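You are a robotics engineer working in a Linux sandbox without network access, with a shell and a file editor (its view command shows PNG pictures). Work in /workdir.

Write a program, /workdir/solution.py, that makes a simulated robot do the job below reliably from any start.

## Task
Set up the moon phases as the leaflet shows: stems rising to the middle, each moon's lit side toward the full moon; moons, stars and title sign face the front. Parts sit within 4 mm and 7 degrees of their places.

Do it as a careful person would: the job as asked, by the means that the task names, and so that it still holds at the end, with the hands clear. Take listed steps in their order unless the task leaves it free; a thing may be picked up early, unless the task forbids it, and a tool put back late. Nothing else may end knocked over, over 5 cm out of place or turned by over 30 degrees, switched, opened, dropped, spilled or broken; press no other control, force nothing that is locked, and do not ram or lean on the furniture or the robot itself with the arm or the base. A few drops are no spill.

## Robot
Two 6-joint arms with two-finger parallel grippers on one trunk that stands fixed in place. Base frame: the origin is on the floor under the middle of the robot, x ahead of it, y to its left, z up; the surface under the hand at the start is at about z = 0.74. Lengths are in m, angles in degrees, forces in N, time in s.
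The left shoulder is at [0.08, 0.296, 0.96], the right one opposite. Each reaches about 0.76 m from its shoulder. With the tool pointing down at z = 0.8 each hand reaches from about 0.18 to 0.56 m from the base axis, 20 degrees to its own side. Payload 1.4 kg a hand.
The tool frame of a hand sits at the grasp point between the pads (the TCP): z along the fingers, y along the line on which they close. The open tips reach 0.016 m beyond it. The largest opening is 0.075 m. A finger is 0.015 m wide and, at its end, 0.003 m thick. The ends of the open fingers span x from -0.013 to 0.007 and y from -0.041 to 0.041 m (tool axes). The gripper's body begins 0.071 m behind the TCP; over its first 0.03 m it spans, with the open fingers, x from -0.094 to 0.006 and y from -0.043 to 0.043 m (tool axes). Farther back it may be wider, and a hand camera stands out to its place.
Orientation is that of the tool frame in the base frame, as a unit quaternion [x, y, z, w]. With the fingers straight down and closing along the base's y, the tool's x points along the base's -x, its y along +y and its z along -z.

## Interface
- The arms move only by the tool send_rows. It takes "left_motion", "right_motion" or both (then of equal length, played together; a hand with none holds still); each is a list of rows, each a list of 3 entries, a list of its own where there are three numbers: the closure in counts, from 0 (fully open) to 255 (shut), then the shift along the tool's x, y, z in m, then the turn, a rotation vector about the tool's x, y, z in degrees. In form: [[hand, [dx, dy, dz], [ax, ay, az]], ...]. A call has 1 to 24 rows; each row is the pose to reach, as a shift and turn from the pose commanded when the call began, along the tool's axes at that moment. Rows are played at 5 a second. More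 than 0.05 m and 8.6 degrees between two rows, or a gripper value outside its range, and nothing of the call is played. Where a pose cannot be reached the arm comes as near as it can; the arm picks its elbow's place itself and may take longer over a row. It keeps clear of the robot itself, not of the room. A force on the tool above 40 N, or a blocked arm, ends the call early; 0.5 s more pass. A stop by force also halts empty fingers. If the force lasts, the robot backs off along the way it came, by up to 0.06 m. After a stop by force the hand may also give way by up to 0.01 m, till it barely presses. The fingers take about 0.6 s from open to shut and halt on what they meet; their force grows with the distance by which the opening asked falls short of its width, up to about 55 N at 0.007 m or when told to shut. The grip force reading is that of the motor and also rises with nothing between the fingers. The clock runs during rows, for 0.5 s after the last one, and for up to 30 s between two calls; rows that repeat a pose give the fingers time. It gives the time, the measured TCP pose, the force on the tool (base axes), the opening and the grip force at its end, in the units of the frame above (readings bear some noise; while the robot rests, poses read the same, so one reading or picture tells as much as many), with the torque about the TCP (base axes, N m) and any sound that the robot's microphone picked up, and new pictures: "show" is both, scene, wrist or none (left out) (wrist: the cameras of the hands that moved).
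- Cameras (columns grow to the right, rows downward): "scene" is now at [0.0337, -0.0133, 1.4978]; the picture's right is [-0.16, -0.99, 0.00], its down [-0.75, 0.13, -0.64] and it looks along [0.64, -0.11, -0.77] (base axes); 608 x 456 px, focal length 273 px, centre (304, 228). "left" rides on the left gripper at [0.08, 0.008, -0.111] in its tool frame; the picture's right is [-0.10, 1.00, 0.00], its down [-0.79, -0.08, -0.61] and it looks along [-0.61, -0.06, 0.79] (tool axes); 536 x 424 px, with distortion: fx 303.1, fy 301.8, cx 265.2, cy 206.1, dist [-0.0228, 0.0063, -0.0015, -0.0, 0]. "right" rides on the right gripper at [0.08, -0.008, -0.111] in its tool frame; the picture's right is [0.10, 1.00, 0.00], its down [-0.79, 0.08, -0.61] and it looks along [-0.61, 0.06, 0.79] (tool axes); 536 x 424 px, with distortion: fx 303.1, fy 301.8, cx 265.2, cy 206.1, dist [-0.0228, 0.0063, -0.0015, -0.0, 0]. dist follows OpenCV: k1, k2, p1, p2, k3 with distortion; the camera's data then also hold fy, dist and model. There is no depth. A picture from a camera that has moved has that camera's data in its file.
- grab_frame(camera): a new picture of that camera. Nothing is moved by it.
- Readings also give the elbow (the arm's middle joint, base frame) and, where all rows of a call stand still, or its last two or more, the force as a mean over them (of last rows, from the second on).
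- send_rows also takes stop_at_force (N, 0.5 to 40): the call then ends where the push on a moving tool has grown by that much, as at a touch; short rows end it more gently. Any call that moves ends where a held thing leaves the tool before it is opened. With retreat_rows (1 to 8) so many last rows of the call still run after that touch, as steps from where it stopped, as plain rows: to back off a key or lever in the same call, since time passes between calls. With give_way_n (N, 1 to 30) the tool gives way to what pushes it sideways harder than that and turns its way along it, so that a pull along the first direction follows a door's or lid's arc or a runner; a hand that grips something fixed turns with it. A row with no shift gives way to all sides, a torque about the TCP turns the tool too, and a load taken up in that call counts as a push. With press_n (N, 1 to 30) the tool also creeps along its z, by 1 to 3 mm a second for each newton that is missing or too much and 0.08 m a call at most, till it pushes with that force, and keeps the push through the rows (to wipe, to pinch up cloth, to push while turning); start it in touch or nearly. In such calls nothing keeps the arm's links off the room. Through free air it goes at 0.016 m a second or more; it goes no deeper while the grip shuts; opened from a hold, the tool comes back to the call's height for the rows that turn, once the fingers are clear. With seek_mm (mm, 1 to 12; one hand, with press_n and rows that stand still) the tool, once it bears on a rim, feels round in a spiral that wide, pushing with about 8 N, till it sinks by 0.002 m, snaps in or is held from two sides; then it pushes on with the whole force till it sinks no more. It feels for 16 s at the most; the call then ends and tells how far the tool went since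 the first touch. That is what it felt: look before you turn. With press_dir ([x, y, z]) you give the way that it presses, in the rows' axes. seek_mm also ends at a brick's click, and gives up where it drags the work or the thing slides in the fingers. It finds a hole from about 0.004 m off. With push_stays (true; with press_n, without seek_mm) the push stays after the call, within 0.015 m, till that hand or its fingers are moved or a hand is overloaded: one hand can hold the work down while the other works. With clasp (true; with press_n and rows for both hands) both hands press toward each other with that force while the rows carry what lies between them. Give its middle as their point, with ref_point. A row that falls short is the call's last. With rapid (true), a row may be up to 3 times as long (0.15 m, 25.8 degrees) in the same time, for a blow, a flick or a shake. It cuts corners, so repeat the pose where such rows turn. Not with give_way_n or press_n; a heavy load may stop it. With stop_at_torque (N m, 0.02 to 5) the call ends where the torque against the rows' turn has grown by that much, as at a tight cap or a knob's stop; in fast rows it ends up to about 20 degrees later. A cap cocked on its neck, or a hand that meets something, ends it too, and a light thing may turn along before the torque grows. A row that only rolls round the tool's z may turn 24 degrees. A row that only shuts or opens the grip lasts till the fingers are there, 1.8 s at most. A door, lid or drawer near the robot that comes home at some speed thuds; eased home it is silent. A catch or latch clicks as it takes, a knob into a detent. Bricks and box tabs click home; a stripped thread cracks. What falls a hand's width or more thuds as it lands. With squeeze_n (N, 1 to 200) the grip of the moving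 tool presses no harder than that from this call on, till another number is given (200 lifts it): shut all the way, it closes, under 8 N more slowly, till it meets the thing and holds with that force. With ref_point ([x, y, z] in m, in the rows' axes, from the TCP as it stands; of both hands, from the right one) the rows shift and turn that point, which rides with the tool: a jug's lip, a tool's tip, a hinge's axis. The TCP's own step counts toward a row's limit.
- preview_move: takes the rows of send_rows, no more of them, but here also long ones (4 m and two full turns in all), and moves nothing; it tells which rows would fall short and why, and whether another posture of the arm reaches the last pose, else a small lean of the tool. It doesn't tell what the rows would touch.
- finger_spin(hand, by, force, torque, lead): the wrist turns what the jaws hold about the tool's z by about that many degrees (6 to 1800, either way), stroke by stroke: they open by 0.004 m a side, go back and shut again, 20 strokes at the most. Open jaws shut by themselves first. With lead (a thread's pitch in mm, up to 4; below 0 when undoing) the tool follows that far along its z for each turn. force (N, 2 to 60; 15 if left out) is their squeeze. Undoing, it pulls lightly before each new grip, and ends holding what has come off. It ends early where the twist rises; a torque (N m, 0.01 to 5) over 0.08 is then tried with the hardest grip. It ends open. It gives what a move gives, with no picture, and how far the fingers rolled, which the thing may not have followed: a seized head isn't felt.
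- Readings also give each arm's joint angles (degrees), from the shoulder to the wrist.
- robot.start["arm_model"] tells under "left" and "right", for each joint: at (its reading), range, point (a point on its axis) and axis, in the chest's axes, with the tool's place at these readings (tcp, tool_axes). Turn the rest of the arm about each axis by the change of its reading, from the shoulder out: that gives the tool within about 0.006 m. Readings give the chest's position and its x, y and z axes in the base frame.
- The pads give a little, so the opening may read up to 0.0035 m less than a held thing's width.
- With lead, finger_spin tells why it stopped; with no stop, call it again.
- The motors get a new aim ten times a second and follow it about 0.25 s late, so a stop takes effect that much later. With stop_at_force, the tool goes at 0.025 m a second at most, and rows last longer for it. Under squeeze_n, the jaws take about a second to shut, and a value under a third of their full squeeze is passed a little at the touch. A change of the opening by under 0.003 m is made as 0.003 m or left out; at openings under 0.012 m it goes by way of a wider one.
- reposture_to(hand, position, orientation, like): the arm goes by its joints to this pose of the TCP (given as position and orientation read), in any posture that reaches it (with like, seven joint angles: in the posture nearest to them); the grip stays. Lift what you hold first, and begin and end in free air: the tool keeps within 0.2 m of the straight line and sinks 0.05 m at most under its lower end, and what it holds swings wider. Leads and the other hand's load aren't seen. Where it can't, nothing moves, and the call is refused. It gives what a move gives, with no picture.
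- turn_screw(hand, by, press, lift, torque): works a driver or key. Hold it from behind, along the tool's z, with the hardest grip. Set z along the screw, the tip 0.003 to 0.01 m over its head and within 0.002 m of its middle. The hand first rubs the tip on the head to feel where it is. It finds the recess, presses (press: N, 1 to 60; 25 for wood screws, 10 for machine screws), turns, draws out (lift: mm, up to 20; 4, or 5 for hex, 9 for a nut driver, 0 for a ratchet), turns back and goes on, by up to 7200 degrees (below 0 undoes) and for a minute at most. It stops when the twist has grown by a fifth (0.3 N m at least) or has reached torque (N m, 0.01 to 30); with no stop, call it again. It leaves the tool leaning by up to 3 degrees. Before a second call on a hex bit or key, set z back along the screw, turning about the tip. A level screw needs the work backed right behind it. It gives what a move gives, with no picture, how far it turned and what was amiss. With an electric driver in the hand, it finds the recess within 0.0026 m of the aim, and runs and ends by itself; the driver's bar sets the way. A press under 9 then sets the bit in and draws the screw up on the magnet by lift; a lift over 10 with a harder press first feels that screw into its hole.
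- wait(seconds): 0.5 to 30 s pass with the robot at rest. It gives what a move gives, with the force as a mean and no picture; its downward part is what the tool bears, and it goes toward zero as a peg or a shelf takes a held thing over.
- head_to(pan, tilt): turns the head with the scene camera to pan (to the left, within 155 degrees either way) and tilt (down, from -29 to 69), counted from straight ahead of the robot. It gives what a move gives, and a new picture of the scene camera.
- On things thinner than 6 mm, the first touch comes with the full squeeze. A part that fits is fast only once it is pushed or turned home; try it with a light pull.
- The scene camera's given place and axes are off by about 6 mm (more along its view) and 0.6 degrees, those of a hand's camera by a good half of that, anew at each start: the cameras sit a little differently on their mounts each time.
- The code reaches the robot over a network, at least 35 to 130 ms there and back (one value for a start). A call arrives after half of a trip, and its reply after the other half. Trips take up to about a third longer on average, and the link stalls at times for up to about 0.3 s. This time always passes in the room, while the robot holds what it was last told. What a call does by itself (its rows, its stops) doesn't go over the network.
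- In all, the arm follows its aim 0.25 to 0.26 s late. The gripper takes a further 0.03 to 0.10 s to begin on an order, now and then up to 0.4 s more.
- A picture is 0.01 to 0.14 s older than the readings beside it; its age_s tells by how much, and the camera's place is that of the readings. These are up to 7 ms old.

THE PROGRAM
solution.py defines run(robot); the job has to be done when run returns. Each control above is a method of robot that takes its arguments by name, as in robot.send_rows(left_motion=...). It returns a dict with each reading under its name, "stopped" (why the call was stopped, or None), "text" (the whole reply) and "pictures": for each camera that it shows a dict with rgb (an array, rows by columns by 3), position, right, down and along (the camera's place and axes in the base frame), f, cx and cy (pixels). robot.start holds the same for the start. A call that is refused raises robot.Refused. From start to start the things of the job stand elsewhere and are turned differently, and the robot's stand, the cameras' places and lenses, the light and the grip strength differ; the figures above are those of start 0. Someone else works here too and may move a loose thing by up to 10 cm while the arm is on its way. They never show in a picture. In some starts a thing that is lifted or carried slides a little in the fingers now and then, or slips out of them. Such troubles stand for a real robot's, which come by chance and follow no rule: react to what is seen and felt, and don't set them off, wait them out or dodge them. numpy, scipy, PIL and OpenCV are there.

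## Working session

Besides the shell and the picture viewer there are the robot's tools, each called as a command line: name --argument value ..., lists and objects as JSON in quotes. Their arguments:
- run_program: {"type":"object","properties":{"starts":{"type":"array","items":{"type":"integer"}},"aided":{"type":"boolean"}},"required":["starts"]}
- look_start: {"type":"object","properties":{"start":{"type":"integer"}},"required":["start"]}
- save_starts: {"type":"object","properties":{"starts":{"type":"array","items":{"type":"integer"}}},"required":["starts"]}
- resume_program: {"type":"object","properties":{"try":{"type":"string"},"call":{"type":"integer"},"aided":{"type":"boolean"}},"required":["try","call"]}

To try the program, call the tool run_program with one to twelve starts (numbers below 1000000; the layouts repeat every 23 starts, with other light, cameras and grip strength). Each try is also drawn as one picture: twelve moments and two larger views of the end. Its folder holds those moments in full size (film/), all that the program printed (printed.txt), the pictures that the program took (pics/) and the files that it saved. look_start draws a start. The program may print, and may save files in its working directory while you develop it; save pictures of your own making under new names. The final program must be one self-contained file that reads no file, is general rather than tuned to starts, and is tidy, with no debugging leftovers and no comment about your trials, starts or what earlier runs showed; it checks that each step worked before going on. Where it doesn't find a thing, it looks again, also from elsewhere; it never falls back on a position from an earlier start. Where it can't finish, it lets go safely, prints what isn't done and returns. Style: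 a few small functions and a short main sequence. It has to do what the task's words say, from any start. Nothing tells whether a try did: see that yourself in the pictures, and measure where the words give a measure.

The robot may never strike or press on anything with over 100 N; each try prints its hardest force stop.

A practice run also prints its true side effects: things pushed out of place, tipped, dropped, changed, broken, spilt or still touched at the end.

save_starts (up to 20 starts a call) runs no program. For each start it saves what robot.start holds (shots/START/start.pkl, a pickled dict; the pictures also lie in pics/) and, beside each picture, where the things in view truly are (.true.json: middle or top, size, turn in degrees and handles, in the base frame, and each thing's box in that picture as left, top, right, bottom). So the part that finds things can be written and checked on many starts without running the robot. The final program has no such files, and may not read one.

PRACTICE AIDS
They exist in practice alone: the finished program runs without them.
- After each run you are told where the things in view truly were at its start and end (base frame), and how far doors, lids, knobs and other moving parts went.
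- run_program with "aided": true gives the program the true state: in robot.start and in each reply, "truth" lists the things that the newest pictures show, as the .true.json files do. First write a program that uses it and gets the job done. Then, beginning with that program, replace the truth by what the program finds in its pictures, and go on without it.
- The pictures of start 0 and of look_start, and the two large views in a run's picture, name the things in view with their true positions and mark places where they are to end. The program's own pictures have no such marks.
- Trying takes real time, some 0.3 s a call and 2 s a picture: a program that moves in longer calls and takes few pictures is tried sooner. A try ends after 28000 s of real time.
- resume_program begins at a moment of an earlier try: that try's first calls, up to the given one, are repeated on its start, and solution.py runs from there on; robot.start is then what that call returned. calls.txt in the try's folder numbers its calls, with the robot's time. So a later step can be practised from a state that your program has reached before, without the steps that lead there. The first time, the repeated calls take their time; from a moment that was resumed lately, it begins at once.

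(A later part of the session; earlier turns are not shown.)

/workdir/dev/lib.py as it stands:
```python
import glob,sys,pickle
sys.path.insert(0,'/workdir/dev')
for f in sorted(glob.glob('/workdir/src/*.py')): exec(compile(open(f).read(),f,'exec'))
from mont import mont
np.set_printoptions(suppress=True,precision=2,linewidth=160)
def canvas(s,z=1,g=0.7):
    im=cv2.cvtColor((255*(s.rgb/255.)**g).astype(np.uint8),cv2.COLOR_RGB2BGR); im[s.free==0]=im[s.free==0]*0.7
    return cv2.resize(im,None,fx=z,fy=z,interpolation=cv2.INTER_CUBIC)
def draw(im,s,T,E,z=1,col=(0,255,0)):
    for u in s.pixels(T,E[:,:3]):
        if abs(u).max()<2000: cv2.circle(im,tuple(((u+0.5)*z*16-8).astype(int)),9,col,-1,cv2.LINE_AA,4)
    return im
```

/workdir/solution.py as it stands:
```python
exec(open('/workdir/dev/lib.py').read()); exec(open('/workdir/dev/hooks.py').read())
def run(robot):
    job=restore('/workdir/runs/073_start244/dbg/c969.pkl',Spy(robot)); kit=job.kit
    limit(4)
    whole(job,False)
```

```bash
cd /workdir && cat src/h_loose.py
```

```text
# ---------------------------------------------------------------- parts that have fallen

def new_spots(kit, before, after, last_spot):
    """Spots where the head camera sees outlines that were not there before and that no known part explains."""
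    after = past_leaflet(kit, after.past(part for part in kit.parts if part.on not in kit.boards[1:]))
    spots, square = lattice(MAP_X, MAP_Y, [TABLE + 0.012]).reshape(len(MAP_X), len(MAP_Y), 3), np.ones((3, 3))
    old, new = [sample(norm(cv2.morphologyEx(tones(shot.rgb), cv2.MORPH_GRADIENT, square), axis=2) * free,
                       shot.pixels(np.eye(4), spots)) for shot, free in ((before, 1), (after, after.free))]
    gain = cv2.GaussianBlur(np.clip(new - cv2.dilate(old, square) - 0.05, 0, 0.3), (0, 0), 0.02 / CELL)
    gain *= (abs(MAP_Y) < 0.55) / (1 + (norm((spots - last_spot)[..., :2], axis=2) / 0.2) ** 2)
    for _ in range(3):
        spot = spots.reshape(-1, 3)[gain.argmax()]
        print("   new spot", spot * 1000, gain.max() * 1000)
        gain[norm(spots - spot, axis=2) < 0.06] = 0
        yield spot


def glances(arm):
    """Pictures from two steps aside and from where the hand is, as far as there is room."""
    here, cloud, views = arm.pose, arm.obstacles(), []
    arm.rest_here()
    steps = [here @ turn("z", angle) @ shift(0.04, 0, -0.01) @ turn("z", -angle) for angle in range(0, 360, 30)]
    rooms = np.array([min(min(arm.room(P, arm.gap, cloud), arm.ease(P) / 300, 0.02)
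                          for P in (T, tool_pose(arm.side, joints(arm.side, T) + SIDLE))) for T in steps + [here]])
    first = np.minimum(rooms[:-1], np.roll(rooms[:-1], 4)).argmax()
    for k in (first, (first - 4) % len(steps)):
        if rooms[k] > 0.006:
            arm.sidle(steps[k])
            views.append(arm.look())
    (arm.sidle if rooms[-1] > 0.004 else arm.glide)(here)
    return views + [arm.look()]


def by_yellow(shot, tone):
    """The picture with only those edges counting that lie next to something yellower than wood, or to glare."""
    yellow = cv2.GaussianBlur((tones(shot.rgb) - tone) @ [0, 1, -1], (0, 0), 1.5) > 0.1
    return shot.changed(likely=cv2.dilate(np.float32((yellow | (shot.rgb[..., 1] > 235)) * shot.free), np.ones((7, 7))))


def showing(arm, part, views):
    """The pictures without the hands and the other parts, and for brass parts without the edges of other things."""
    for shot in views:
        shot = shot.past(arm.kit.but(part)).without(shot.camera @ inv(arm.mount), finger_corners(arm.opening) + BODY[:1])
        yield by_brass(shot, arm.wood) if isinstance(part, Stem) else by_yellow(shot, arm.wood) if isinstance(part, Sign) else shot


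def pin_down(views, part, model, T, reach, wobble):
    """The pose of a part that lies within reach and about wobble degrees of T, and the share of it that is seen there."""
    centre, spread = put(T, [0, 0, part.middle]), wobble * np.array([1, 1, 1 if part.period else 0.01])
    turns = np.random.default_rng(0).normal(0, np.radians(spread), (60, 3))
    attitudes = [shift(*-centre) @ T @ shift(z=part.middle) @ nudge([0, 0, 0, *step]) @ shift(z=-part.middle) for step in turns]
    starts = hunt(views, model, centre, attitudes, lattice(*[span(-reach, reach, 0.0015)] * 3))[:3]
    fits = [fit(views, model, M, [0.004] * 3 + [*spread], (4, 3, 2, 2), least=30 * len(views)) for M in starts]
    return max(fits, key=lambda found: found[1])


def unrest(kit, points):
    """How far points are from just touching the table or a board's top, and from staying out of the boards' sides."""
    heights, inside = points[:, 2] - TABLE, 0
    for board in kit.boards:
        depth = (np.array(board.size[:2]) / 2 - abs(put(inv(board.pose), points)[:, :2])).min(1)
        over = (depth > 0) & (heights > board.size[2] - depth)
        heights, inside = heights - over * board.size[2], max(inside, depth[~over].max(initial=0))
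    return abs(heights.min()) + inside / 2


def at_rest(kit, part, T, eye):
    """The pose near T along the line of sight in which the part rests on the table or a board; T, if it is far above them."""
    sight, points = put(T, [0, 0, part.middle]) - eye, put(T, np.vstack(part.solids + [part.points]))
    steps = np.outer(span(-0.02, 0.02, 0.0005), sight / norm(sight))
    step = min(steps, key=lambda step: unrest(kit, points + step) + norm(step) / 4)
    return shift(*step) @ T if unrest(kit, points + step) < 0.01 else T


def resting_pose(kit, part, views, seen, quality):
    """How a part that was seen rests: flat, if that fits the pictures about as well, else as it was seen.

    A sign that is nearly level across is taken to be so, for both fingertips must get down beside its thin edges.
    """
    eye, middle = views[-1].camera[:3, 3], shift(z=part.middle)
    flat = (upright(*(seen @ middle)[:3, 3], np.degrees(np.arctan2(seen[0, 2], -seen[1, 2])))
            @ turn("x", 90) @ turn("z", 180 * (seen[2, 1] < 0)) @ inv(middle))
    flat, flat_quality = fit(views, part.edges, at_rest(kit, part, flat, eye), [0.004, 0.001, 0.004, 0.3, 4, 0.01], (4, 3, 2, 2))
    print("   flat", flat_quality)
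    T = at_rest(kit, part, flat if flat_quality > quality - 0.08 else seen, eye)
    if isinstance(part, Sign):
        T = way_round(views, T, part.last_seen)
        roll = np.degrees(np.arctan(T[2, 2] / T[2, 1]))
        T = T @ middle @ turn("x", roll * (abs(roll) < 20)) @ inv(middle)
    return T


def locate_near(arm, spot):
    """Corrects the arm's pose by the large board nearest to a spot, if that can be seen."""
    with suppress(Setback):
        arm.locate(min(arm.kit.boards[:3], key=lambda board: norm(put(board.pose, board.points) - spot, axis=1).min()))


def past_leaflet(kit, shot):
    """A picture without the leaflet's print."""
    patches = [lattice((x, x + 0.043), [0], (z, z + 0.045)) for x, z in lattice(span(-0.215, 0.172, 0.044), span(0.02, 0.245, 0.046))]
    return shot.without(kit.leaflet.pose @ turn("x", -20), patches) if kit.leaflet.known else shot


def chance(views, part, T):
    """The share of a part's outline that also finds edges just beyond the part, as it does along any long straight edge."""
    steps = np.diag(1.3 * np.ptp(part.points, axis=0).clip(0.02))[::2]
    return max(fit(views, part.edges, T @ shift(*step), [0.001] * 3 + [1] * 3, (3, 2), least=30 * len(views))[1] for step in (*steps, *-steps))


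def credit(views, part, T, quality):
    """How surely a part is seen in a pose; the sign is surer if it can be read, and less so if its face is not yellow."""
    quality -= max(0, chance(views, part, T) - 0.2)
    if isinstance(part, Sign):
        face = [shot.pixels(T, part.points[None, 1::3]) for shot in views]
        free, yellow = np.sum([[sample(image, pixels).sum() for image in (shot.free, shot.free * shot.likely)]
                               for shot, pixels in zip(views, face)], 0)
        read = max(legibility(shot, T @ flip) for shot in views for flip in FLIPS) > 0.5
        quality += 0.1 if read else min(0, yellow / (free + 1) - 0.85)
    return quality


def find_near(arm, part, spot, heading):
    """Looks for a part round a spot, in a seat, lying or leaning; gives how well it is seen, what it is on and its pose there."""
    arm.other.park()
    look_from(arm, spot, bearing(arm, spot) + heading, 0, 0.25)
    locate_near(arm, spot)
    views, middle = list(showing(arm, part, glances(arm))), shift(z=part.middle)
    if spot[2] < TABLE + 0.03:
        views = [past_leaflet(arm.kit, shot) for shot in views]
    uprights = [turn("z", yaw) @ inv(middle) for yaw in range(0, 360, 6)]
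    fallen = [turn("z", 360 * a) @ turn("x", 90 * b ** 3) @ turn("z", 360 * c) @ turn("x", 90 if d < 0.5 else -90) @ inv(middle)
              for a, b, c, d in np.random.default_rng(0).random((1200, 4))]
    shifts = lattice(*[span(-0.055, 0.055, 0.0018)] * 2, span(-0.016, 0.044, 0.004))
    starts = hunt(views, part.edges, np.r_[spot[:2], max(TABLE + 0.02, spot[2] - 0.02)], fallen + uprights, shifts)[:30:5]
    finds = [pin_down(views, part, part.edges, T, 0.008, 4) for T in starts]
    for board, local in part.seats:
        model = partial(part.edges, low=max(0, board.size[2] - local[2, 3]))
        start = hunt(views, model, (board.pose @ local @ middle)[:3, 3], uprights, lattice(*[(-0.002, 0, 0.002)] * 3))[0]
        finds.append(pin_down(views, part, model, start, 0.008, 4))
    seen, quality = max([(T, credit(views, part, T, q)) for T, q in finds], key=lambda found: found[1])
    print("   found", part.name, quality, put(seen, [0, 0, part.middle]) * 1000, lean_of(seen), "spot", spot * 1000)
    for board, local in part.seats:
        miss = ((seen - board.pose @ local) @ middle)[:3, 3]
        if norm(miss) < 0.018 and norm(np.cross(miss, views[-1].camera[:3, 2])) < 0.009 and abs(seen[2, 2]) > 0.975:
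            yaw = yaw_of(part.last_seen) + wrap(yaw_of(seen) - yaw_of(part.last_seen), 180)
            return quality, board, upright(*local[:3, 3], yaw - yaw_of(board.pose))
    return quality, None, resting_pose(arm.kit, part, views, seen, quality)


FINGER_POINTS = np.vstack([P[(P @ faces[:, :3].T + faces[:, 3]).max(1) < 0.001] for piece, faces in zip(FINGER, FINGER_FACES)
                           for P in [lattice(*[span(a, b, 0.005) for a, b in zip(piece.min(0), piece.max(0))])]])
TIP_POINTS = np.array([(x, y, 16 - 32 * k) for k in span(0, 1, 0.05) for x in span(7, -4 - 29 * k, 6) for y in (0, 3 + 5 * k)]) / 1000


def tip_room(kit, T, gap):
    """The distance from the fingertips to the nearest board."""
    points = put(T, np.vstack([(TIP_POINTS + [0, gap / 2, 0]) * [1, side, 1] for side in (1, -1)]))
    return min((abs(put(inv(board.pose), points)) - np.array(board.size) * [0.5, 0.5, 1]).max(1).min() for board in kit.boards)


def straddles_block(kit, T, width):
    """Whether fingers that shut on a part this wide might take the slotted block under it instead."""
    return width > 0.02 and (abs(put(inv(kit.block.pose) @ T, [0, 0, 0.016])[:2]) < [0.068, 0.024]).all()


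def berth(kit, part, poses, gap):
    """How far a hand in these poses stays from the other parts, which are easily knocked."""
    cloud = kit.cloud(part, part.stem, *kit.boards) + [0, 0, 1]
    return min(clearance(shift(z=1) @ T, gap, cloud) for T in poses)


def takeovers(taker, part, hold, hold_width):
    """The grips, the best first, with which a hand can take a part from the other one's hold and set it in its place."""
    kit, aloft, options = taker.kit, shift(z=1.5), []
    fingers = [(FINGER_POINTS + [0, hold_width / 2, 0]) * [1, side, 1] for side in (1, -1)]
    giver = put(aloft @ hold, np.vstack(fingers + [BODY_POINTS]))
    there = near(kit.cloud(part, part.stem), kit.stand.pose @ part.place)
    for grip, width in part.grips:
        placing = place_options(taker, part, grip, width, there)[0]
        for yaw in range(0, 360, 30) if part.period == 0 else [0]:
            T = aloft @ turn("z", yaw) @ grip
            room = min(clearance(P, width + 3 * SPARE, giver) for P in way_in(T)) if placing > -0.5 else 0
            if room > 0.006:
                hidden = blindness(taker, T @ shift(z=-0.03), put(T, [0, 0, 0.01]), giver)
                options.append((placing + min(room, 0.02) / 0.02 - min(hidden, 1) - 5 * width, yaw, grip, width))
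    return sorted(options, key=lambda option: -option[0])


def plan_retrieval(arms, part):
    """The arm and grip that take a loose part, and whether it then has to be passed to the other hand."""
    kit, options = arms[0].kit, []
    cloud, ends = near(kit.cloud(), part.pose), [np.eye(4), shift(z=2 * part.middle) @ turn("x", 180)]
    there = near(kit.cloud(part, part.stem), kit.stand.pose @ part.place)
    poses = [part.pose @ end for end in ends[:1 + isinstance(part, Stem)]]
    direct = [(P @ turn("z", yaw), grip, width, False) for P in poses for grip, width in part.grips
              for yaw in (range(0, 360, 20) if part.period == 0 else [0])]
    for arm, (P, grip, width, passing) in itertools.product(arms, direct + [(P, *g, True) for P in poses for g in part.passing_grips]):
        T = P @ grip
        if T[2, 2] < -0.5 and not straddles_block(kit, T, width):
            raised = shift(z=0.007 * passing) @ T
            score = min(comfort(arm, way_in(raised) + [shift(z=0.04) @ T], width + 1.5 * SPARE, cloud), 0.8)
            if score > 0.3:
                score = min([score] + [tip_room(kit, M, width + 1.5 * SPARE) / 0.009 for M in way_in(raised)])
            if score > 0.3:
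                hidden = min(blindness(arm, T @ shift(z=-0.03), put(T, [0, 0, 0.008]), near(kit.cloud(part), T)), 1)
                room = min(berth(kit, part, way_in(T), width + 1.5 * SPARE), 0.025) / 0.04
                merit = score + room - 0.3 * hidden - abs(T[2, 1]) - 0.2 * passing - part.misgiving(arm, grip) / 2
                options.append((merit, arm, P, grip, width, passing))
    for _, arm, P, grip, width, passing in sorted(options, key=lambda option: -option[0])[:60:2]:
        if takeovers(arm.other, part, grip, width) if passing else place_options(arm, part, grip, width, there)[0] > -0.3:
            return arm, P, grip, width, passing
    raise Blocked(f"no grip takes the fallen {part.name}")


def touches(part):
    """Spots for the fingertips, and the headings in which they then move a part: a stem by its end, others by their top."""
    if not isinstance(part, Stem):
        return [(put(part.pose, [0, 0, part.middle]) + [0, 0, 0.003], range(0, 360, 15))]
    ends = [part.pose @ shift(z=-0.009), part.pose @ shift(z=part.length + 0.009) @ turn("x", 180)]
    return [(T[:3, 3] + [0, 0, -0.004] + aside * np.cross([0, 0, 1], T[:3, 2]), yaw_of(T @ turn("y", -90)) + span(-30, 30, 15))
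            for T in ends for aside in (-0.003, 0, 0.003)]


def plan_drag(arms, part):
    """The arm, the pose of its shut fingers and the stroke that bring a part into the open and toward the robot's middle."""
    kit, points, options = arms[0].kit, put(part.pose, part.points), []
    cloud = near(kit.cloud(part), part.pose, 0.4)
    walls = cloud[cloud[:, 2] > points[:, 2].min() + 0.006, :2]

    def crowding(stroke):
        gaps = np.array([cdist((points + k * stroke)[:, :2], walls).min(1, initial=0.025) for k in span(0.2, 1, 0.2)])
        return 2 - (gaps.min(1).mean() + gaps.mean()) / 0.025 + 3 * norm((points.mean(0) + stroke)[:2] - [0.35, 0])
    for spot, headings in touches(part):
        strokes = [stroke for length in (0.05, 0.1)
                   for stroke in sorted([length * turn("z", heading)[:3, 0] for heading in headings], key=crowding)[:2]]
        gains = [crowding(np.zeros(3)) - crowding(stroke) for stroke in strokes]
        for arm, yaw, tilt, lean in itertools.product(arms, range(0, 360, 30), (0, 20, 40), (0, -15, 15)):
            T = shift(*spot) @ hand(yaw, tilt) @ turn("x", lean) @ shift(-0.0015, 0, -0.016)
            for stroke, gain in zip(strokes, gains):
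                poses = way_in(shift(z=0.008) @ T) + [shift(*stroke * k + [0, 0, 0.008]) @ T for k in (0.33, 0.67, 1)]
                score = min(comfort(arm, poses, 0, cloud), 1)
                score = min([score] + [tip_room(kit, M, 0) / 0.006 for M in poses if score > 0.3])
                if score > 0.3 and gain > 0.05:
                    room = min(berth(kit, part, poses, 0), 0.025) / 0.04
                    merit = 2 * gain + score + room - (tilt + abs(lean)) / 150 - part.misgiving(arm, inv(part.pose) @ T)
                    options.append((merit, arm, T, stroke))
    if not options:
        raise Blocked(f"no grip takes the fallen {part.name}")
    return max(options, key=lambda option: option[0])[1:]


def plan_handover(giver, part):
    """The pose in which a part is held out, and the turn, grip and width with which the other hand takes it."""
    taker, hold, cloud = giver.other, inv(part.local), giver.kit.cloud(part)
    spots = lattice((0.34, 0.39), (-0.06, 0, 0.06), (1.0, 1.06))
    poses = np.array([pose(R, spot) for R in Rotation.random(700, 0) for spot in spots])

    def easy(arm, grip):
        return np.minimum(arm.ease(poses @ grip), arm.ease(poses @ grip @ shift(z=-0.07)) + 4)
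    giving, options = easy(giver, hold), []
    for merit, yaw, grip, width in takeovers(taker, part, hold, giver.opening)[:40]:
        both = np.minimum(giving, easy(taker, turn("z", yaw) @ grip))
        options += [(merit + min(both[i], 25) / 25, poses[i], yaw, grip, width) for i in np.argsort(-both)[:3] if both[i] > 8]
    for _, P, yaw, grip, width in sorted(options, key=lambda option: -option[0]):
        hands = [(giver.side, P @ hold), (taker.side, P @ turn("z", yaw) @ grip)]
        if arm_gap(*hands) > 0.04 and min(clearance(T @ shift(z=-back), OPEN, cloud) for _, T in hands for back in (0, 0.07)) > 0.03:
            return P, yaw, grip, width
    raise Setback(f"the {part.name} cannot be passed on")


def come_near(arm, part, grip, gap):
    """Brings the hand to just short of a part that is on no board, by the sight of the part; gives the pose seen."""
    model = arm.other.view_of(part, part.pose) if part.on else part.edges
    arm.travel(standoff(arm, part.pose @ grip, gap, 0.06), gap=gap)
    if not part.on:
        locate_near(arm, part.pose[:3, 3])
    views = list(showing(arm, part, glances(arm)))
    seen, quality = pin_down(views, part, model, part.pose, *((0.024, 3) if part.on else (0.012, 1)))
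    arm.log(f"loose {quality:.2f} {len(views)}", between(part.pose, seen))
    if quality < 0.35:
        raise Missing(part)
    if berth(arm.kit, part, way_in(seen @ grip), gap) < 0:
        raise Setback(f"the {part.name} lies too close to others")
    for back in (0.035, 0.018):
        arm.glide(seen @ grip @ shift(z=-back))
        arm.settle(seen @ grip @ shift(z=-back), [0, 0, 0], 0.001)
        closer, quality = fit(list(showing(arm, part, [arm.look()])), model, seen, [0.001] * 3 + [0.5] * 3, (6, 4, 3, 2, 2))
        arm.log(f"loose {quality:.2f}", between(seen, closer))
        seen = closer if quality > 0.4 else seen
    return seen


def take_loose(arm, part, grip, width, spare, press=0.0):
    part.tried = [(arm, grip)]
    seen = come_near(arm, part, grip, width + spare)
    arm.glide(seen @ grip, shift(z=-press) @ seen @ grip, step=0.004)
    shut_on(arm, part, width, width + spare)
    offset = between(arm.pose, seen @ grip)
    arm.log("in hand", offset)
    part.on, part.local = arm, nudge(offset * [1, 0, 1, 0, 1, 0]) @ inv(grip)


def drag_free(arms, part):
    arm, start, stroke = plan_drag(arms, part)
    print("drag", part.name, arm.name, start[:3, 3] * 1000, stroke * 1000, start[2, :3])
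    arm.other.park()
    grip = inv(part.pose) @ start
    part.tried = [(arm, grip)]
    start = come_near(arm, part, grip, 0) @ grip
    arm.glide(start, *[shift(*k * stroke - [0, 0, 0.01]) @ start for k in (0, 0.5, 1)], step=0.005)
    arm.log("dragged", between(start, arm.pose))
    arm.glide(shift(z=0.008) @ arm.pose, shift(z=0.008) @ arm.pose @ shift(z=-0.035))
    part.local = shift(*stroke * 0.8) @ part.local


def retrieve(arms, part):
    try:
        arm, part.local, grip, width, passing = plan_retrieval(arms, part)
    except Blocked:
        drag_free(arms, part)
        raise Missing(part) from None
    print("retrieve", part.name, arm.name, passing, grip[:3, 3] * 1000, (part.pose @ grip)[2, :3])
    arm.other.park()
    take_loose(arm, part, grip, width, 1.5 * SPARE, 0.007 * passing)
    part.passing = passing
    arm.glide(shift(z=0.04) @ arm.pose, step=0.006)


def hand_over(giver, part):
    held_out, yaw, grip, width = plan_handover(giver, part)
    print("hand over", held_out[:3, 3], yaw, grip[:3, 3] * 1000, width, lean_of(grip @ turn("y", 180)))
    giver.other.park()
    giver.travel(held_out @ inv(part.local))
    part.local = part.local @ turn("z", yaw)
    take_loose(giver.other, part, grip, width, 3 * SPARE)
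    part.passing = False
    giver.fingers(giver.opening + 2 * SPARE)
    giver.glide(giver.pose @ shift(z=-0.06))
    giver.park()


def lay_down(arm, part):
    """Lets go of a part just above a free spot of the table."""
    cloud, load, options = arm.obstacles(), put(part.local, part.points), []
    hull = np.vstack(finger_corners(arm.opening) + BODY + [load])
    for x, y, yaw, tilt in itertools.product(span(0.24, 0.5, 0.04), span(-0.2, 0.4, 0.05), (-60, 0, 60), (0, 20)):
        T = shift(x, y * arm.side) @ hand(yaw, tilt)
        T[2, 3] = TABLE + 0.004 - put(T, hull)[:, 2].min()
        free = cdist(put(T, load), cloud).min()
        if min(arm.ease(T), arm.ease(shift(z=0.04) @ T)) > 5 and clearance(T, 0.05, cloud) > 0.0035:
            options.append((min(free, 0.08) - abs(y) / 50, T))
    arm.travel(*[shift(z=0.04) @ T for _, T in sorted(options, key=lambda option: -option[0])[:6]])
    arm.rest_here()
    arm.glide(shift(z=-0.045) @ arm.pose, step=0.005)
    part.lose()
    arm.retreat()
```

```bash
cd /workdir && cat dev/build.py && cat dev/hooks.py && cat dev/res.sh && cat dev/sol_drops.py
```

```text
import glob,re,ast,builtins,sys
src=''.join(open(f).read() for f in sorted(glob.glob('/workdir/src/*.py')))
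drop=re.compile(r'^\s*(arm\.log\(|self\.arms\[0\]\.log\(|print\((?!"Gave up|"Not done)|board\.score =|self\.quality =|arms\[0\]\.merit =|if -1 < best\[0\]|chosen = way)')
out='\n'.join(l for l in src.split('\n') if not drop.match(l))
tree=ast.parse(out); open(sys.argv[1] if len(sys.argv)>1 else '/workdir/solution.py','w').write(out)
loads=[n.id for n in ast.walk(tree) if isinstance(n,ast.Name) and isinstance(n.ctx,ast.Load)]+[n.attr for n in ast.walk(tree) if isinstance(n,ast.Attribute) and isinstance(n.ctx,ast.Load)]
for f in ast.walk(tree):
    if isinstance(f,(ast.FunctionDef,ast.ClassDef)) and f.name not in loads and f.name not in('run','__init__'): print('unused def',f.name)
    if isinstance(f,ast.FunctionDef):
        st={n.id for n in ast.walk(f) if isinstance(n,ast.Name) and isinstance(n.ctx,ast.Store)}|{a.arg for a in f.args.args}
        ld={n.id for n in ast.walk(f) if isinstance(n,ast.Name) and isinstance(n.ctx,ast.Load)}
        if st-ld-{'_','self'}: print('unused in',f.name,st-ld-{'_','self'})
stores={n.id for n in ast.walk(tree) if isinstance(n,ast.Name) and isinstance(n.ctx,ast.Store)}|{n.name for n in ast.walk(tree) if isinstance(n,(ast.FunctionDef,ast.ClassDef,ast.ExceptHandler))}|{n.arg for n in ast.walk(tree) if isinstance(n,ast.arg)}|{(n.asname or n.name) for n in ast.walk(tree) if isinstance(n,ast.alias)}
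print('undefined',{n.id for n in ast.walk(tree) if isinstance(n,ast.Name)}-stores-set(dir(builtins)),'unused names',{s for s in stores if s and s not in loads}-{'_','run','__init__'})
print('unused attrs',{n.attr for n in ast.walk(tree) if isinstance(n,ast.Attribute) and isinstance(n.ctx,ast.Store)}-set(loads))
print(len(out.split('\n')),'lines; longest',max(map(len,out.split('\n'))))
import os,time,copy
os.makedirs('dbg',exist_ok=True)
G=dict(calls=0,n=0,im=None,shot=None,job=None)
def _log(self,tag,v):
    v=np.array(v); print(f'  [{G["n"]}]',self.name[0],tag,np.round(np.r_[v[:3]*1000,np.degrees(v[3:])],1))
Arm.log=_log
def _gs(self): return {k:v for k,v in self.__dict__.items() if k!='robot' and (k!='first_sight' or G.get('full'))}
Thing.__getstate__=lambda s:{k:v for k,v in s.__dict__.items() if 'grips' not in k and k not in('tried','failed')}
Arm.__getstate__=_gs; Job.__getstate__=_gs
def dump(name):
    import types
    mod=types.ModuleType('moonlib'); sys.modules['moonlib']=mod
    for c in (Arm,Job,Kit,Board,Thing,Stem,Star,Moon,Sign,Shot): c.__module__='moonlib'; setattr(mod,c.__name__,c)
    G['full']=name and not name[0].isdigit()
    if name: pickle.dump(G['job'],open(f'dbg/{name}.pkl','wb'))
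_picture=Arm.look
def picture(self):
    s=_picture(self); G['n']+=1; G['job'].last=(self.name,G['calls'],{k:v for k,v in s.__dict__.items() if k not in('rgb','free','likely')}); dump(f'{G["n"]:03d}')
    while len(G['ims'])>2: _write(G['ims'].pop(0))
    G['ims'].append(dict(n=G['n'],rgb=s.rgb,im=canvas(s,2)[:640].copy(),txt=[f'{G["n"]}{self.name[0]} call {G["calls"]}'],last=None)); return s
Arm.look=picture
COL=[(0,255,0),(0,0,255),(255,0,255),(255,255,0),(0,255,255)]
def _write(e):
    _commit(e); im=cv2.rotate(e['im'],cv2.ROTATE_180)
    for k,t in enumerate(e['txt']): cv2.putText(im,t,(3+(k>0)*170+70*k,22),0,0.7,COL[(k-1)%5],2)
    cv2.imwrite(f'dbg/{e["n"]:03d}.jpg',im,[1,88])
def _commit(e):
    if e['last']:
        key,s,T,E,q=e['last']; draw(e['im'],s,T,E,2,COL[(len(e['txt'])-1)%5]); e['txt'].append('%.2f'%q); e['last']=None
def flush():
    while G['ims']: _write(G['ims'].pop(0))
G['ims']=[]
_fit=fit
def fit(views,model,T,spread,*a,**k):
    r=_fit(views,model,T,spread,*a,**k)
    for s in views:
        for e in G['ims']:
            if e['rgb'] is s.rgb:
                if e['last'] and e['last'][0] is not model: _commit(e)
                if e['last'] is None or r[1]>e['last'][4]:
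                    E=model(s.eye(r[0])); ok=sample(s.free,s.pixels(r[0],E[:,:3])[:,None])[:,0]>0
                    e['last']=(model,copy.copy(s),r[0],E[ok],r[1])
    return r
_locate=Arm.locate
def locate(self,board,*a,**k):
    p=self.pose
    try: return _locate(self,board,*a,**k)
    finally:
        d=between(p,self.pose); print(f'  [{G["n"]}]',self.name[0],board.name,'q %.2f'%self.quality,np.round(np.r_[(self.pose-p)[:3,3]*1000,np.degrees(d[3:])],1))
Arm.locate=locate
class Spy:
    def __init__(s,r): s.r=r; s.start=r.start; s.Refused=r.Refused; G['calls']=0; G['truth']={}
    def __getattr__(s,n):
        def f(**k):
            o=getattr(s.r,n)(**k); G['calls']+=1; G['o']=o
            if n=='grab_frame' and o.get('truth'): G['truth'][k['camera']+'0']=G['truth'].get(k['camera'],[]); G['truth'][k['camera']]=o['truth']
            if n=='send_rows':
                t=[l for l in o['text'].split('\n') if not l.startswith(('clock','left_','right_','chest','head pan')) and 'joints allow' not in l and not l.startswith('stops so far')]
                if t: print('TEXT',G['calls'],' | '.join(t)[:400])
            return o
        return f
def restore(path,robot=None):
    dump(None); job=pickle.load(open(path,'rb')); old=job.kit; kit=job.kit=Kit()
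    job.robot=robot; job.sign_read=False
    A,B=old.boards+old.parts,kit.boards+kit.parts
    for a,b in zip(A,B): b.local=a.local; b.on=B[A.index(a.on)] if a.on in A else a.on; b.passing=getattr(a,'passing',False); b.last_seen=getattr(a,'last_seen',None); b.seats=[(B[A.index(x)],l) for x,l in getattr(a,'seats',[])]
    kit.leaflet.__dict__.update(old.leaflet.__dict__)
    for a in job.arms: a.robot=robot; a.kit=kit; a.__dict__.setdefault('usual',a.error.copy()); a.__dict__.setdefault('last_fix',np.zeros(3)); a.located=set()
    job.arms[0].other,job.arms[1].other=job.arms[::-1]
    for a in job.arms if robot and 'left_position' in robot.start else []:
        r=a.read; a.note(robot.start)
        if norm((r-a.read)[:3,3])>0.004: a.aim=a.read@inv(r)@a.aim; print('SETBACK resync',a.name)
    G['job']=job; return job
import builtins
SUM=[]; LOG=open('dbg/log.txt','w')
def print(*a,**k):
    builtins.print(*a,**k,file=LOG,flush=True)
    t=' '.join(map(str,a))
    if t.startswith(('SETBACK','LOST','CHECK')): SUM.append(f'[{G["n"]}/{G["calls"]}] '+t[:110])
def check(job):
    seen=[]
    for a in job.arms: seen+=job.robot.grab_frame(camera=a.name).get('truth',[])
    if not seen: return
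    a=job.arms[1]; job.arms[0].park(); spot=put(job.kit.stand.pose,[0.1,-0.02,0.02])
    look_from(a,spot,yaw_of(job.kit.stand.pose)+90,0,0.19); seen+=job.robot.grab_frame(camera=a.name).get('truth',[])
    seen+=job.robot.grab_frame(camera='scene').get('truth',[])
    st=[t for t in seen if t['name']=='slate stand'][0]; S=upright(*st['centre'][:2],TABLE,st['yaw']); out=[]
    for p in job.kit.parts:
        mid={Stem:lambda:p.length/2,Moon:lambda:0.0295,Star:lambda:0.028,Sign:lambda:0.014}[type(p)]()
        key={Stem:'stem',Moon:p.name,Star:'star',Sign:'sign'}[type(p)]; want=put(S@p.place,[0,0,mid])
        c=[t for t in seen if key in t['name'] and 'rack' not in t['name']]
        if not c: out.append(p.name+' unseen'); continue
        t=min(c,key=lambda t:norm(t['centre']-want)); d=norm(t['centre']-want)*1000
        y=wrap(t['yaw']-st['yaw'],360 if p is job.kit.sign else 180) if p.period else 0
        if d>2.5 or abs(y)>3 or t['tilt']>2: out.append(f'{p.name} {d:.1f}mm yaw {y:.0f} tilt {t["tilt"]}')
    print('CHECK',out or 'all fine')
def finish():
    flush(); dump('end'); builtins.print('\n'.join(SUM[-12:]))
_set_part=Job.set_part
def set_part(self,p):
    dump(f'c{G["calls"]}')
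    if G.get('only') is not None and self.kit.parts.index(p) not in G['only']: raise StopIteration
    print('PART',G['calls'],self.kit.parts.index(p),p.name); return _set_part(self,p)
Job.set_part=set_part
def whole(job,fresh=True):
    try:
        if fresh: job.prepare()
        for aside in (0,25,-25,0,25):
            job.build()
            job.persist(job.inspect,aside)
            if not job.undone(): break
        check(job)
        job.withdraw()
        if job.undone(): print('LOST undone',job.undone())
    except Setback as e: print('LOST',e)
    except StopIteration: pass
    finally: finish()
G['drop']={}
_play=Arm.play
def play(self,aims,gap=None):
    p=self.held; i=p and self.kit.parts.index(p)
    if p and i in G['drop'] and sys._getframe(2).f_code.co_name=='insert' and sys._getframe(1).f_code.co_name=='travel':
        k=max(1,int(G['drop'].pop(i)*len(aims))); _play(self,aims[:k]); p.lose(); _play(self,[self.aim]*5,self.opening+0.006)
        raise Setback(f'dev drop of {p.name} from {(p.last_seen[:3,3]*1000).round()}')
    return _play(self,aims,gap)
Arm.play=play
_find_near=find_near
def find_near(arm,part,*a):
    n=G['n']; r=_find_near(arm,part,*a); key={Stem:'stem',Moon:part.name,Star:'star',Sign:'sign'}[type(part)]
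    for t in G['truth'].get(arm.name,[]):
        if key in t['name'] and 'rack' not in t['name'] and t['tilt']>8: print('      TRUE',t['name'],np.array(t['centre'])*1000,t['tilt'])
    return r
def _why(self,way,width,cloud,load):
    legs=[(i+k,a+(b-a)*k) for i,(a,b) in enumerate(zip(way,way[1:])) for k in span(0,1,0.1)]
    c,t,T=min(((clearance(tool_pose(self.side,q),width,cloud,load),t,tool_pose(self.side,q)) for t,q in legs),key=lambda x:x[0])
    names={'fix':np.vstack(FIXTURES),'hand':put(self.other.pose,np.vstack(finger_corners(self.other.opening)+[BODY_POINTS]))}
    names.update({p.name:put(p.pose,p.points) for p in self.kit.boards+self.kit.parts+[self.kit.leaflet] if p.known and p is not self.held})
    return 'clear %.3f at %.1f arms %.3f'%(c,t,min(arm_gap((self.side,tool_pose(self.side,q)),(self.other.side,self.other.pose)) for t,q in legs))+' '+min(names,key=lambda n:clearance(T,width,names[n],load))+' in '+sys._getframe(2).f_code.co_name
Arm.why=_why

def true_error(kit,p):
    seen=sum([v for k,v in G['truth'].items() if k[-1]!='0' or p.on is kit.stand],[]) if G.get('truth') else []
    st=[t for t in seen if t['name']=='slate stand']
    key={Stem:'stem',Moon:p.name,Star:'star',Sign:'sign'}[type(p)]
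    c=[t for t in seen if key in t['name'] and 'rack' not in t['name']]
    if not st or not c: return ''
    S=upright(*st[0]['centre'][:2],TABLE,st[0]['yaw'])
    mid={Stem:lambda:p.length/2,Moon:lambda:0.0295,Star:lambda:0.028,Sign:lambda:0.014}[type(p)]()
    mine=put(inv(kit.stand.pose)@p.pose,[0,0,mid]); t=min(c,key=lambda t:norm(put(inv(S),t['centre'])-mine))
    return f"TRUE {p.name} {((put(inv(S),t['centre'])-mine)*1000).round(1)} tilt {t['tilt']} vs {lean_of(p.pose):.1f}"
_measure_held=measure_held
def measure_held(arm,*a,**k):
    r=_measure_held(arm,*a,**k); t=true_error(arm.kit,arm.held)
    if t: print('     ',t)
    return r

def adopt(robot):
    r=Spy(robot); o=r.wait(seconds=0.5); o['pictures']={n:r.grab_frame(camera=n)['pictures'][n] for n in ('left','right')}; r.start=o
    job=G['job']=Job(r)
    for p in job.kit.parts: p.on,p.local=job.kit.stand,p.place; p.seats=[(job.kit.stand,p.place)]
    job.survey(); job.calibrate(); job.first_sight=job.survey(); dump(f'c{G["calls"]}'); return job

def limit(n):
    "stop after n set_part calls"
    f=Job.set_part; c=[0]
    def g(self,p):
        c[0]+=1
        if c[0]>n: raise StopIteration
        return f(self,p)
    Job.set_part=g
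def tell(arm,tag):
    o=G['o']; arm.look(); t=[(np.round(np.array(t['centre'])*1000),t['yaw'],t['tilt']) for t in G['truth'].get(arm.name,[]) if 'sign' in t['name']]
    print(f'  [{G["n"]}] TELL',tag,'tip',(put(arm.pose,[0,0,0.016])*1000).round(1),'aim-read',((arm.aim-arm.read)[:3,3]*1000).round(1),'F',o.get(arm.name+'_ft_force'),'gap',arm.opening,t)
def spy_shut():
    global shut_on
    f=shut_on
    def shut_on(arm,part,width,gap):
        tell(arm,'before')
        arm.fingers(0); tell(arm,'after')
        return f(arm,part,width,gap)
# res.sh run call 'python statements'
d=$(ls -d /workdir/runs/$1* | head -1); f=$d/dbg/c$2.pkl; [ -n "$4" ] && f=$4
cat > /workdir/solution.py <<EOT
exec(open('/workdir/dev/lib.py').read()); exec(open('/workdir/dev/hooks.py').read())
def run(robot):
    job=restore('$f',Spy(robot)); kit=job.kit
    $3
    whole(job,False)
EOT
exec(open('/workdir/dev/lib.py').read()); exec(open('/workdir/dev/hooks.py').read())
def run(robot):
    rng=np.random.default_rng(int(abs(robot.start['left_position'][0])*1e4)+SEED)
    G['drop']={int(i):round(float(rng.uniform(0.05,0.95)),2) for i in (rng.integers(0,7),rng.integers(7,14),rng.integers(14,17))}
    print('SETBACK drops',G['drop'])
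    G['job']=Job(Spy(robot)); whole(G['job'])
SEED=0
```

```bash
cd /workdir && cat dev/rp.py && cat dev/t43.py && grep -n "loose\|hand over\|retrieve\|in hand" runs/075*/dbg/log.txt | head -30; grep -l "hand over" runs/*/dbg/log.txt
```

```text
exec(open('/workdir/dev/lib.py').read()); exec(open('/workdir/dev/hooks.py').read())
print=builtins.print
def shot_of(run,job,n):
    name,calls,d=job.last; s=object.__new__(Shot); s.__dict__.update(d)
    rgb=cv2.cvtColor(cv2.imread(files(run)[n-1]),cv2.COLOR_BGR2RGB)
    s.rgb=cv2.GaussianBlur(rgb.astype(np.float32),(0,0),0.7); s.free=np.pad(np.ones(np.array(rgb.shape[:2])-6,np.uint8),3); s.likely=np.ones(s.free.shape,np.float32); return s
def files(run):
    num=lambda f:int(os.path.basename(f).split('_')[0])
    return sorted([f for f in glob.glob(f'/workdir/runs/{run}/pics/*t.png') if num(f)>0],key=num)
def load(run,n): return restore(f'/workdir/runs/{run}/dbg/{n:03d}.pkl')
def pair(run,n):
    """state and both located views for a both_views whose second picture is n"""
    j0=load(run,n-1); s0=shot_of(run,j0,n-1); j=load(run,n); s1=shot_of(run,j,n)
    obs=[a for a in j.arms if a.name==j.last[0]][0]; arm=obs.other
    s0.camera=arm.pose@arm.mount; obs.look=lambda: s1; obs.locate(j.kit.stand)
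    return j,arm,[s0,s1]
def crop(s,T,E,z=6,r=45,cols=((0,0,255),)):
    c=s.pixels(T[0],E[0][:,:3]).mean(0).round().astype(int); im=canvas(s,z,0.7)
    for t,e,col in zip(T,E,cols): draw(im,s,t,e,z,col)
    im=np.pad(im,((r*z,r*z),(r*z,r*z),(0,0))); c=np.clip(c,0,[535,423])
    return cv2.rotate(im[c[1]*z:(c[1]+2*r)*z,c[0]*z:(c[0]+2*r)*z],cv2.ROTATE_180)
__name__='x'; exec(open('/workdir/dev/t34.py').read())
for run,calls in eval(sys.argv[1]):
  for c in calls:
    j,part,res=replay(run,c)
    for q,T,v in res: builtins.print(run,c,'%.2f %s %.0f'%(q,(put(T,[0,0,part.middle])*1000).round().astype(int),lean_of(T)),np.array([[legibility(s,T@F) for s in v] for F in FLIPS]).max(1),flush=True)
10:retrieve title sign right True [ 47.   -12.12  14.  ] [-0.62 -0.   -0.78]
12:  [8] r loose 0.82 3 [ 2.  -0.7  1.6 -1.6  1.1  0.2]
13:  [9] r loose 0.85 [-0.4 -0.5  0.3  0.1 -0.1 -0.1]
14:  [10] r loose 0.77 [-0.  -0.2 -0.5  0.1 -0.1 -0.1]
16:  [10] r in hand [-1.7  1.8  3.2 -0.1  0.3 -0.5]
17:hand over [ 0.34 -0.06  1.  ] 0 [-21.04   0.    32.91] 0.004 10.000000000000012
18:  [13] l loose 0.37 3 [-18.8   9.1   6.9   0.7  -0.6  -6.3]
19:  [14] l loose 0.46 [ 0.2  0.1  0.1 -0.   0.  -0.5]
20:  [15] l loose 0.48 [ 0.3  0.5  0.1 -0.1  0.1 -0.6]
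22:  [15] l in hand [-4.4  0.4 -0.1 -0.3 -0.2  1.1]
107:  [38] l in hand [-0.2  0.   1.5  1.  -1.2  1.6]
runs/041_start9/dbg/log.txt
runs/043_start9/dbg/log.txt
runs/044_start9/dbg/log.txt
runs/045_start9/dbg/log.txt
runs/056_start19/dbg/log.txt
runs/057_start19/dbg/log.txt
runs/059_start12/dbg/log.txt
runs/059_start21/dbg/log.txt
runs/059_start22/dbg/log.txt
runs/059_start3/dbg/log.txt
runs/060_start12/dbg/log.txt
runs/063_start12/dbg/log.txt
runs/064_start22/dbg/log.txt
runs/067_start245/dbg/log.txt
runs/072_start246/dbg/log.txt
runs/073_start239/dbg/log.txt
runs/073_start244/dbg/log.txt
runs/075_start244/dbg/log.txt
```

```bash
cd /workdir && cat src/b_vision.py
```

```text
# ---------------------------------------------------------------- pictures and edge models

class Shot:
    """A picture with its camera's pose. free marks the pixels that nothing known hides, likely those where edges count."""

    def __init__(self, picture):
        axes = np.c_[picture["right"], picture["down"], picture["along"]]
        self.camera = pose(Rotation.from_matrix(axes), picture["position"])
        self.focal = np.array([picture["f"], picture.get("fy", picture["f"])])
        self.centre = np.array([picture["cx"], picture["cy"]])
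        self.lens = picture.get("dist", np.zeros(5))
        self.rgb = cv2.GaussianBlur(picture["rgb"].astype(np.float32), (0, 0), 0.7)
        self.free = np.pad(np.ones(np.array(self.rgb.shape[:2]) - 6, np.uint8), 3)
        self.likely = np.ones(self.free.shape, np.float32)

    def changed(self, **changes):
        other = object.__new__(Shot)
        other.__dict__.update(self.__dict__, **changes)
        return other

    def pixels(self, T, points):
        X = put(inv(self.camera) @ T, points)
        u = X[..., :2] / np.maximum(X[..., 2:], 0.01)
        x, y, r = u[..., :1], u[..., 1:], np.minimum((u * u).sum(-1, keepdims=True), 4)
        k1, k2, p1, p2 = self.lens[:4]
        skew = np.concatenate([2 * p1 * x * y + p2 * (r + 2 * x * x), p1 * (r + 2 * y * y) + 2 * p2 * x * y], -1)
        return np.clip((u * (1 + k1 * r + k2 * r * r) + skew) * self.focal + self.centre, -5000, 5000)

    def eye(self, T):
        return (inv(T) @ self.camera)[:3, 3]

    def without(self, T, solids):
        """The same picture with the outlines of convex solids hidden."""
        other = self.changed(free=self.free.copy())
        for solid in solids:
            if put(inv(self.camera) @ T, solid)[:, 2].min() < 0.005:
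                continue
            outline = cv2.convexHull(self.pixels(T, solid).round().astype(np.int32))
            cv2.fillConvexPoly(other.free, outline, 0)
            cv2.polylines(other.free, [outline], True, 0, 6)
        return other

    def past(self, parts):
        """The same picture without what those of the parts cover whose places are known."""
        shot = self
        for part in parts:
            if part.known:
                shot = shot.without(part.pose, part.solids)
        return shot


def sample(image, pixels):
    rows = pixels.astype(np.float32).reshape(len(pixels), -1, 2)
    return cv2.remap(image, rows, None, cv2.INTER_LINEAR).reshape(pixels.shape[:-1] + image.shape[2:])


def tones(rgb):
    """Lightness and two colour ratios that do not change with shade: green to red and blue to green."""
    log = np.log(rgb + 8)
    return np.stack([log.mean(-1), log[..., 1] - log[..., 0], log[..., 2] - log[..., 1]], -1)


def line(a, b, step=0.003):
    """Edge points, each a position and a direction."""
    a, b = np.array(a, float), np.array(b, float)
    count = max(2, round(norm(b - a) / step))
    return np.c_[a + np.outer((np.arange(count) + 0.5) / count, b - a), np.tile((b - a) / norm(b - a), (count, 1))]


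def arc(centre, radius, degrees, u=(1, 0, 0), v=(0, 1, 0)):
    c, s = np.cos(np.radians(degrees))[:, None], np.sin(np.radians(degrees))[:, None]
    return np.c_[centre + radius * (c * u + s * v), c * v - s * u]


def hole(x, y, z, radius):
    return arc(np.array([x, y, z]), radius, np.arange(0, 360, 30))


def box(eye, size, step=0.005):
    """The visible edges of a box that stands on z = 0, but for the foot of a face that is seen edge on."""
    x, y, z = size[0] / 2, size[1] / 2, size[2]
    corners, ahead = [(-x, -y), (x, -y), (x, y), (-x, y)], [-y - eye[1], eye[0] - x, eye[1] - y, -x - eye[0]]
    edges = []
    for i in range(4):
        a, b = corners[i], corners[(i + 1) % 4]
        spacing = step * (norm(np.subtract(a, b)) / 0.15) ** 0.5
        foot = line([*a, 0], [*b, 0], spacing)
        apart = z * ahead[i] / np.hypot(ahead[i], eye[2]) / norm(foot[:, :3] - eye, axis=1)
        edges += [line([*a, z], [*b, z], spacing), foot[apart > 0.015]]
        if max(ahead[i], ahead[i - 1]) > 0:
            edges.append(line([*a, 0], [*a, z], step))
    return np.vstack(edges)


def rod(eye, radius, low, high, foot=False, top=False, step=0.003):
    """The outline of a cylinder round z."""
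    near = np.r_[eye[:2], 0] / norm(eye[:2])
    across, k = np.cross([0, 0, 1], near), min(radius / norm(eye[:2]), 1)
    sides = [radius * (k * near + sign * np.sqrt(1 - k * k) * across) for sign in (1, -1)]
    edges = [line(side + [0, 0, low], side + [0, 0, high], step) for side in sides]
    if foot:
        edges.append(arc(np.array([0, 0, low]), radius, span(-50, 50, 10), near * np.sign(eye[2] - low), across))
    if top:
        edges.append(arc(np.array([0, 0, high]), radius, span(-50, 50, 20), near * np.sign(high - eye[2]), across))
    return np.vstack(edges)


def moved(T, edges):
    return np.c_[put(T, edges[:, :3]), edges[:, 3:] @ T[:3, :3].T]


def in_sight(points, eye, solids):
    """Which points have no solid, given as its pose and its faces, in their line of sight."""
    keep = np.ones(len(points), bool)
    for T, faces in solids:
        normals = faces[:, :3] @ T[:3, :3].T
        start = normals @ (eye - T[:3, 3]) + faces[:, 3]
        rate = (points - eye) @ normals.T + 1e-12
        cross = -start / rate
        keep &= np.where(rate < 0, cross, 0).max(1) > np.where(rate > 0, cross, 1).min(1).clip(max=0.995)
    return keep


def unhidden(edges, eye, solids):
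    keep = in_sight(edges[:, :3], eye, solids)
    return edges[keep] if keep.any() else edges[:1]


def edge_pixels(shot, T, edges):
    at = shot.pixels(T, edges[:, :3])
    along = shot.pixels(T, edges[:, :3] + 1e-4 * edges[:, 3:]) - at
    along /= norm(along, axis=1, keepdims=True) + 1e-12
    return at, along, np.c_[-along[:, 1], along[:, 0]]


def find_edges(shot, T, edges, reach):
    """For each model point the picture's edge next to it: its pixel, normal and weight, and what is in view."""
    at, along, across = edge_pixels(shot, T, edges)
    offsets = span(-reach - 1.5, reach + 1.5, 0.5)
    strip = at[:, None] + offsets[:, None] * across[:, None]
    profile = sum(sample(shot.rgb, strip + k * along[:, None]) for k in (-1.2, 0, 1.2)) / 3
    slope = norm((profile[:, 4:] - profile[:, :-4]) / (profile.mean(1, keepdims=True) + 12), axis=2) / 2
    offsets, middle = offsets[3:-3], slope[:, 1:-1]
    peaks = (middle >= slope[:, :-2]) & (middle > slope[:, 2:]) & (sample(shot.likely, strip[:, 3:-3]) > 0.5)
    merit = peaks * np.minimum(middle, 0.25) * np.exp(-(offsets / reach) ** 2)
    rows, best = np.arange(len(edges)), merit.argmax(1)
    a, b, c = (slope[rows, best + k] for k in range(3))
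    offset = offsets[best] + np.clip(0.25 * (a - c) / np.minimum(a - 2 * b + c, -1e-9), -0.5, 0.5)
    in_view = sample(shot.free, at[:, None])[:, 0] > 0
    weight = in_view * (merit.max(1) > 0) * np.clip((b - 0.025) / 0.06, 0, 1)
    return at + offset[:, None] * across, across, weight, in_view


def adjust(terms, spread, x, expected=0, reaches=(8, 5, 3, 2, 2)):
    """Refines shifts and turns x, off by about spread (m and degrees), till edge models lie on their pictures.

    A term is a picture, a model and the model's pose as a function of x. Also gives, for each term, how many
    of its points lie on edges and how many are in view.
    """
    stiffness = np.diag(2 / (spread * np.resize(np.repeat([1, np.pi / 180], 3), len(x))) ** 2)
    for reach in reaches:
        edges = [model(shot.eye(placed(x))) for shot, model, placed in terms]
        found = [find_edges(shot, placed(x), e, reach) for (shot, _, placed), e in zip(terms, edges)]
        weight = np.concatenate([f[2] for f in found])

        def misses(y):
            return [((shot.pixels(placed(y), e[:, :3]) - f[0]) * f[1]).sum(1)
                    for (shot, _, placed), e, f in zip(terms, edges, found)]
        miss = np.concatenate(misses(x))
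        J = np.stack([np.concatenate(misses(x + step)) - miss for step in np.eye(len(x)) * 1e-5], 1) / 1e-5
        for _ in range(4):
            w = weight / (1 + (miss / (0.4 * reach)) ** 2) ** 2
            step = -np.linalg.solve(J.T @ (J * w[:, None]) + stiffness, J.T @ (w * miss) + stiffness @ (x - expected))
            x, miss = x + step, miss + J @ step
    return x, np.array([((f[2] * (abs(miss) < 1)).sum(), f[3].sum()) for f, miss in zip(found, misses(x))])


def share(tally, least=16):
    return tally[..., 0] / np.maximum(tally[..., 1], least)


def fit(views, model, T, spread, reaches=(8, 5, 3, 2, 2), start=None, least=16):
    """Refines the pose T of a model in some pictures; also gives the share of it that lies on edges."""
    terms = [(shot, model, lambda x: T @ nudge(x)) for shot in views]
    x, tally = adjust(terms, spread, between(T, T if start is None else start), 0, reaches)
    return T @ nudge(x), share(tally.sum(0), least)


def edge_maps(shot):
    """For eight directions, how much each pixel speaks for or against an edge."""
    log = np.log(cv2.GaussianBlur(shot.rgb, (0, 0), 1.0) + 12)
    gx, gy = cv2.Sobel(log, -1, 1, 0) / 8, cv2.Sobel(log, -1, 0, 1) / 8
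    maps = np.stack([norm(gx * np.cos(a) + gy * np.sin(a), axis=2) for a in np.arange(8, dtype=np.float32) * np.pi / 8])
    maps = np.clip(maps - 0.7 * np.roll(maps, 4, 0), 0, 0.07) / 0.07 * shot.likely - 0.3
    return np.stack([cv2.dilate(m, np.ones((3, 3))) for m in maps]) * shot.free


def edge_cells(shot, T, edges):
    """Where edge points fall in the edge maps: direction, row and column."""
    at, _, across = edge_pixels(shot, T, edges)
    return np.c_[(np.arctan2(across[:, 1], across[:, 0]) * 8 / np.pi).round() % 8, at[:, ::-1].round()].astype(int)


def votes(shot, edges, poses):
    """How well the edges lie on the picture's in each of many poses."""
    maps = edge_maps(shot)
    cells = edge_cells(shot, np.eye(4), np.vstack([moved(T, edges) for T in poses])).clip(0, np.array(maps.shape) - 1)
    return maps[tuple(cells.T)].reshape(len(poses), -1).sum(1)


def slider(shot, reach):
    """A function that gives the votes for edges in a pose, for every shift in the picture of up to reach pixels."""
    maps, size = np.pad(edge_maps(shot), [(0, 0)] + [(2 * reach, 2 * reach)] * 2), 2 * reach + 1

    def slid(T, edges):
        cells, total = edge_cells(shot, T, edges) + [0, reach, reach], np.zeros((size, size), np.float32)
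        inside = ((cells >= 0) & (cells < np.array(maps.shape) - [0, 2 * reach, 2 * reach])).all(1)
        for k, v, u in cells[inside]:
            total += maps[k, v:v + size, u:u + size]
        return total, inside
    return slid


def sweep(shot, model, T, reach, turns=(0,), zooms=(1,)):
    """Slides the model over the picture, up to reach pixels; gives the best pose for each turn and zoom."""
    slid, edges, results = slider(shot, reach), model(shot.eye(T)), []
    for angle, zoom in itertools.product(turns, zooms):
        M = turn("z", angle) @ inv(shot.camera) @ T
        M[:3, 3] /= zoom
        total, inside = slid(shot.camera @ M, edges)
        if inside.any():
            slide = np.array(np.unravel_index(total.argmax(), total.shape))[::-1] - reach
            M[:2, 3] += slide / shot.focal * np.median(put(M, edges[inside, :3])[:, 2])
            results.append((total.max(), shot.camera @ M))
    return [M for _, M in sorted(results, key=lambda r: -r[0])]


def hunt(views, model, centre, attitudes, shifts):
    """Tries a model about a centre in each attitude with all shifts; gives the best pose for each, the best first."""
    offsets = [(shot.pixels(shift(*centre), shifts) - shot.pixels(np.eye(4), centre)).round().astype(int) for shot in views]
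    reach, results = min(abs(np.array(offsets)).max(), 110), []
    sliders = [slider(shot, reach) for shot in views]
    cells = [(offset.clip(-reach, reach) + reach) @ [1, 2 * reach + 1] for offset in offsets]
    for attitude in attitudes:
        T, total = shift(*centre) @ attitude, 0
        for shot, slid, cell in zip(views, sliders, cells):
            eye = shot.eye(T)
            edges = model(eye)
            broadside = norm(np.cross(edges[:, 3:], eye / norm(eye)), axis=1)
            total += slid(T, edges[np.diff(np.cumsum(broadside).round(), prepend=0) > 0])[0].take(cell)
        results.append((total.max(), shift(*shifts[total.argmax()]) @ T))
    return [T for _, T in sorted(results, key=lambda r: -r[0])]


def search(shot, model, T, spread, reach, turns=(0,), zooms=(1,)):
    """The best of the fits that start from a sweep's best results, and from either side of the best of these."""
    def merit(result):
        return result[1] - 0.002 * norm(between(T, result[0])[:3] / spread[:3]) ** 2
    best = max([fit([shot], model, T, spread, start=M) for M in [T] + sweep(shot, model, T, reach, turns, zooms)[:4]], key=merit)
    return max([best] + [fit([shot], model, T, spread, (5, 3, 2, 2), best[0] @ shift(x)) for x in (-0.008, 0.008)], key=merit)
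```

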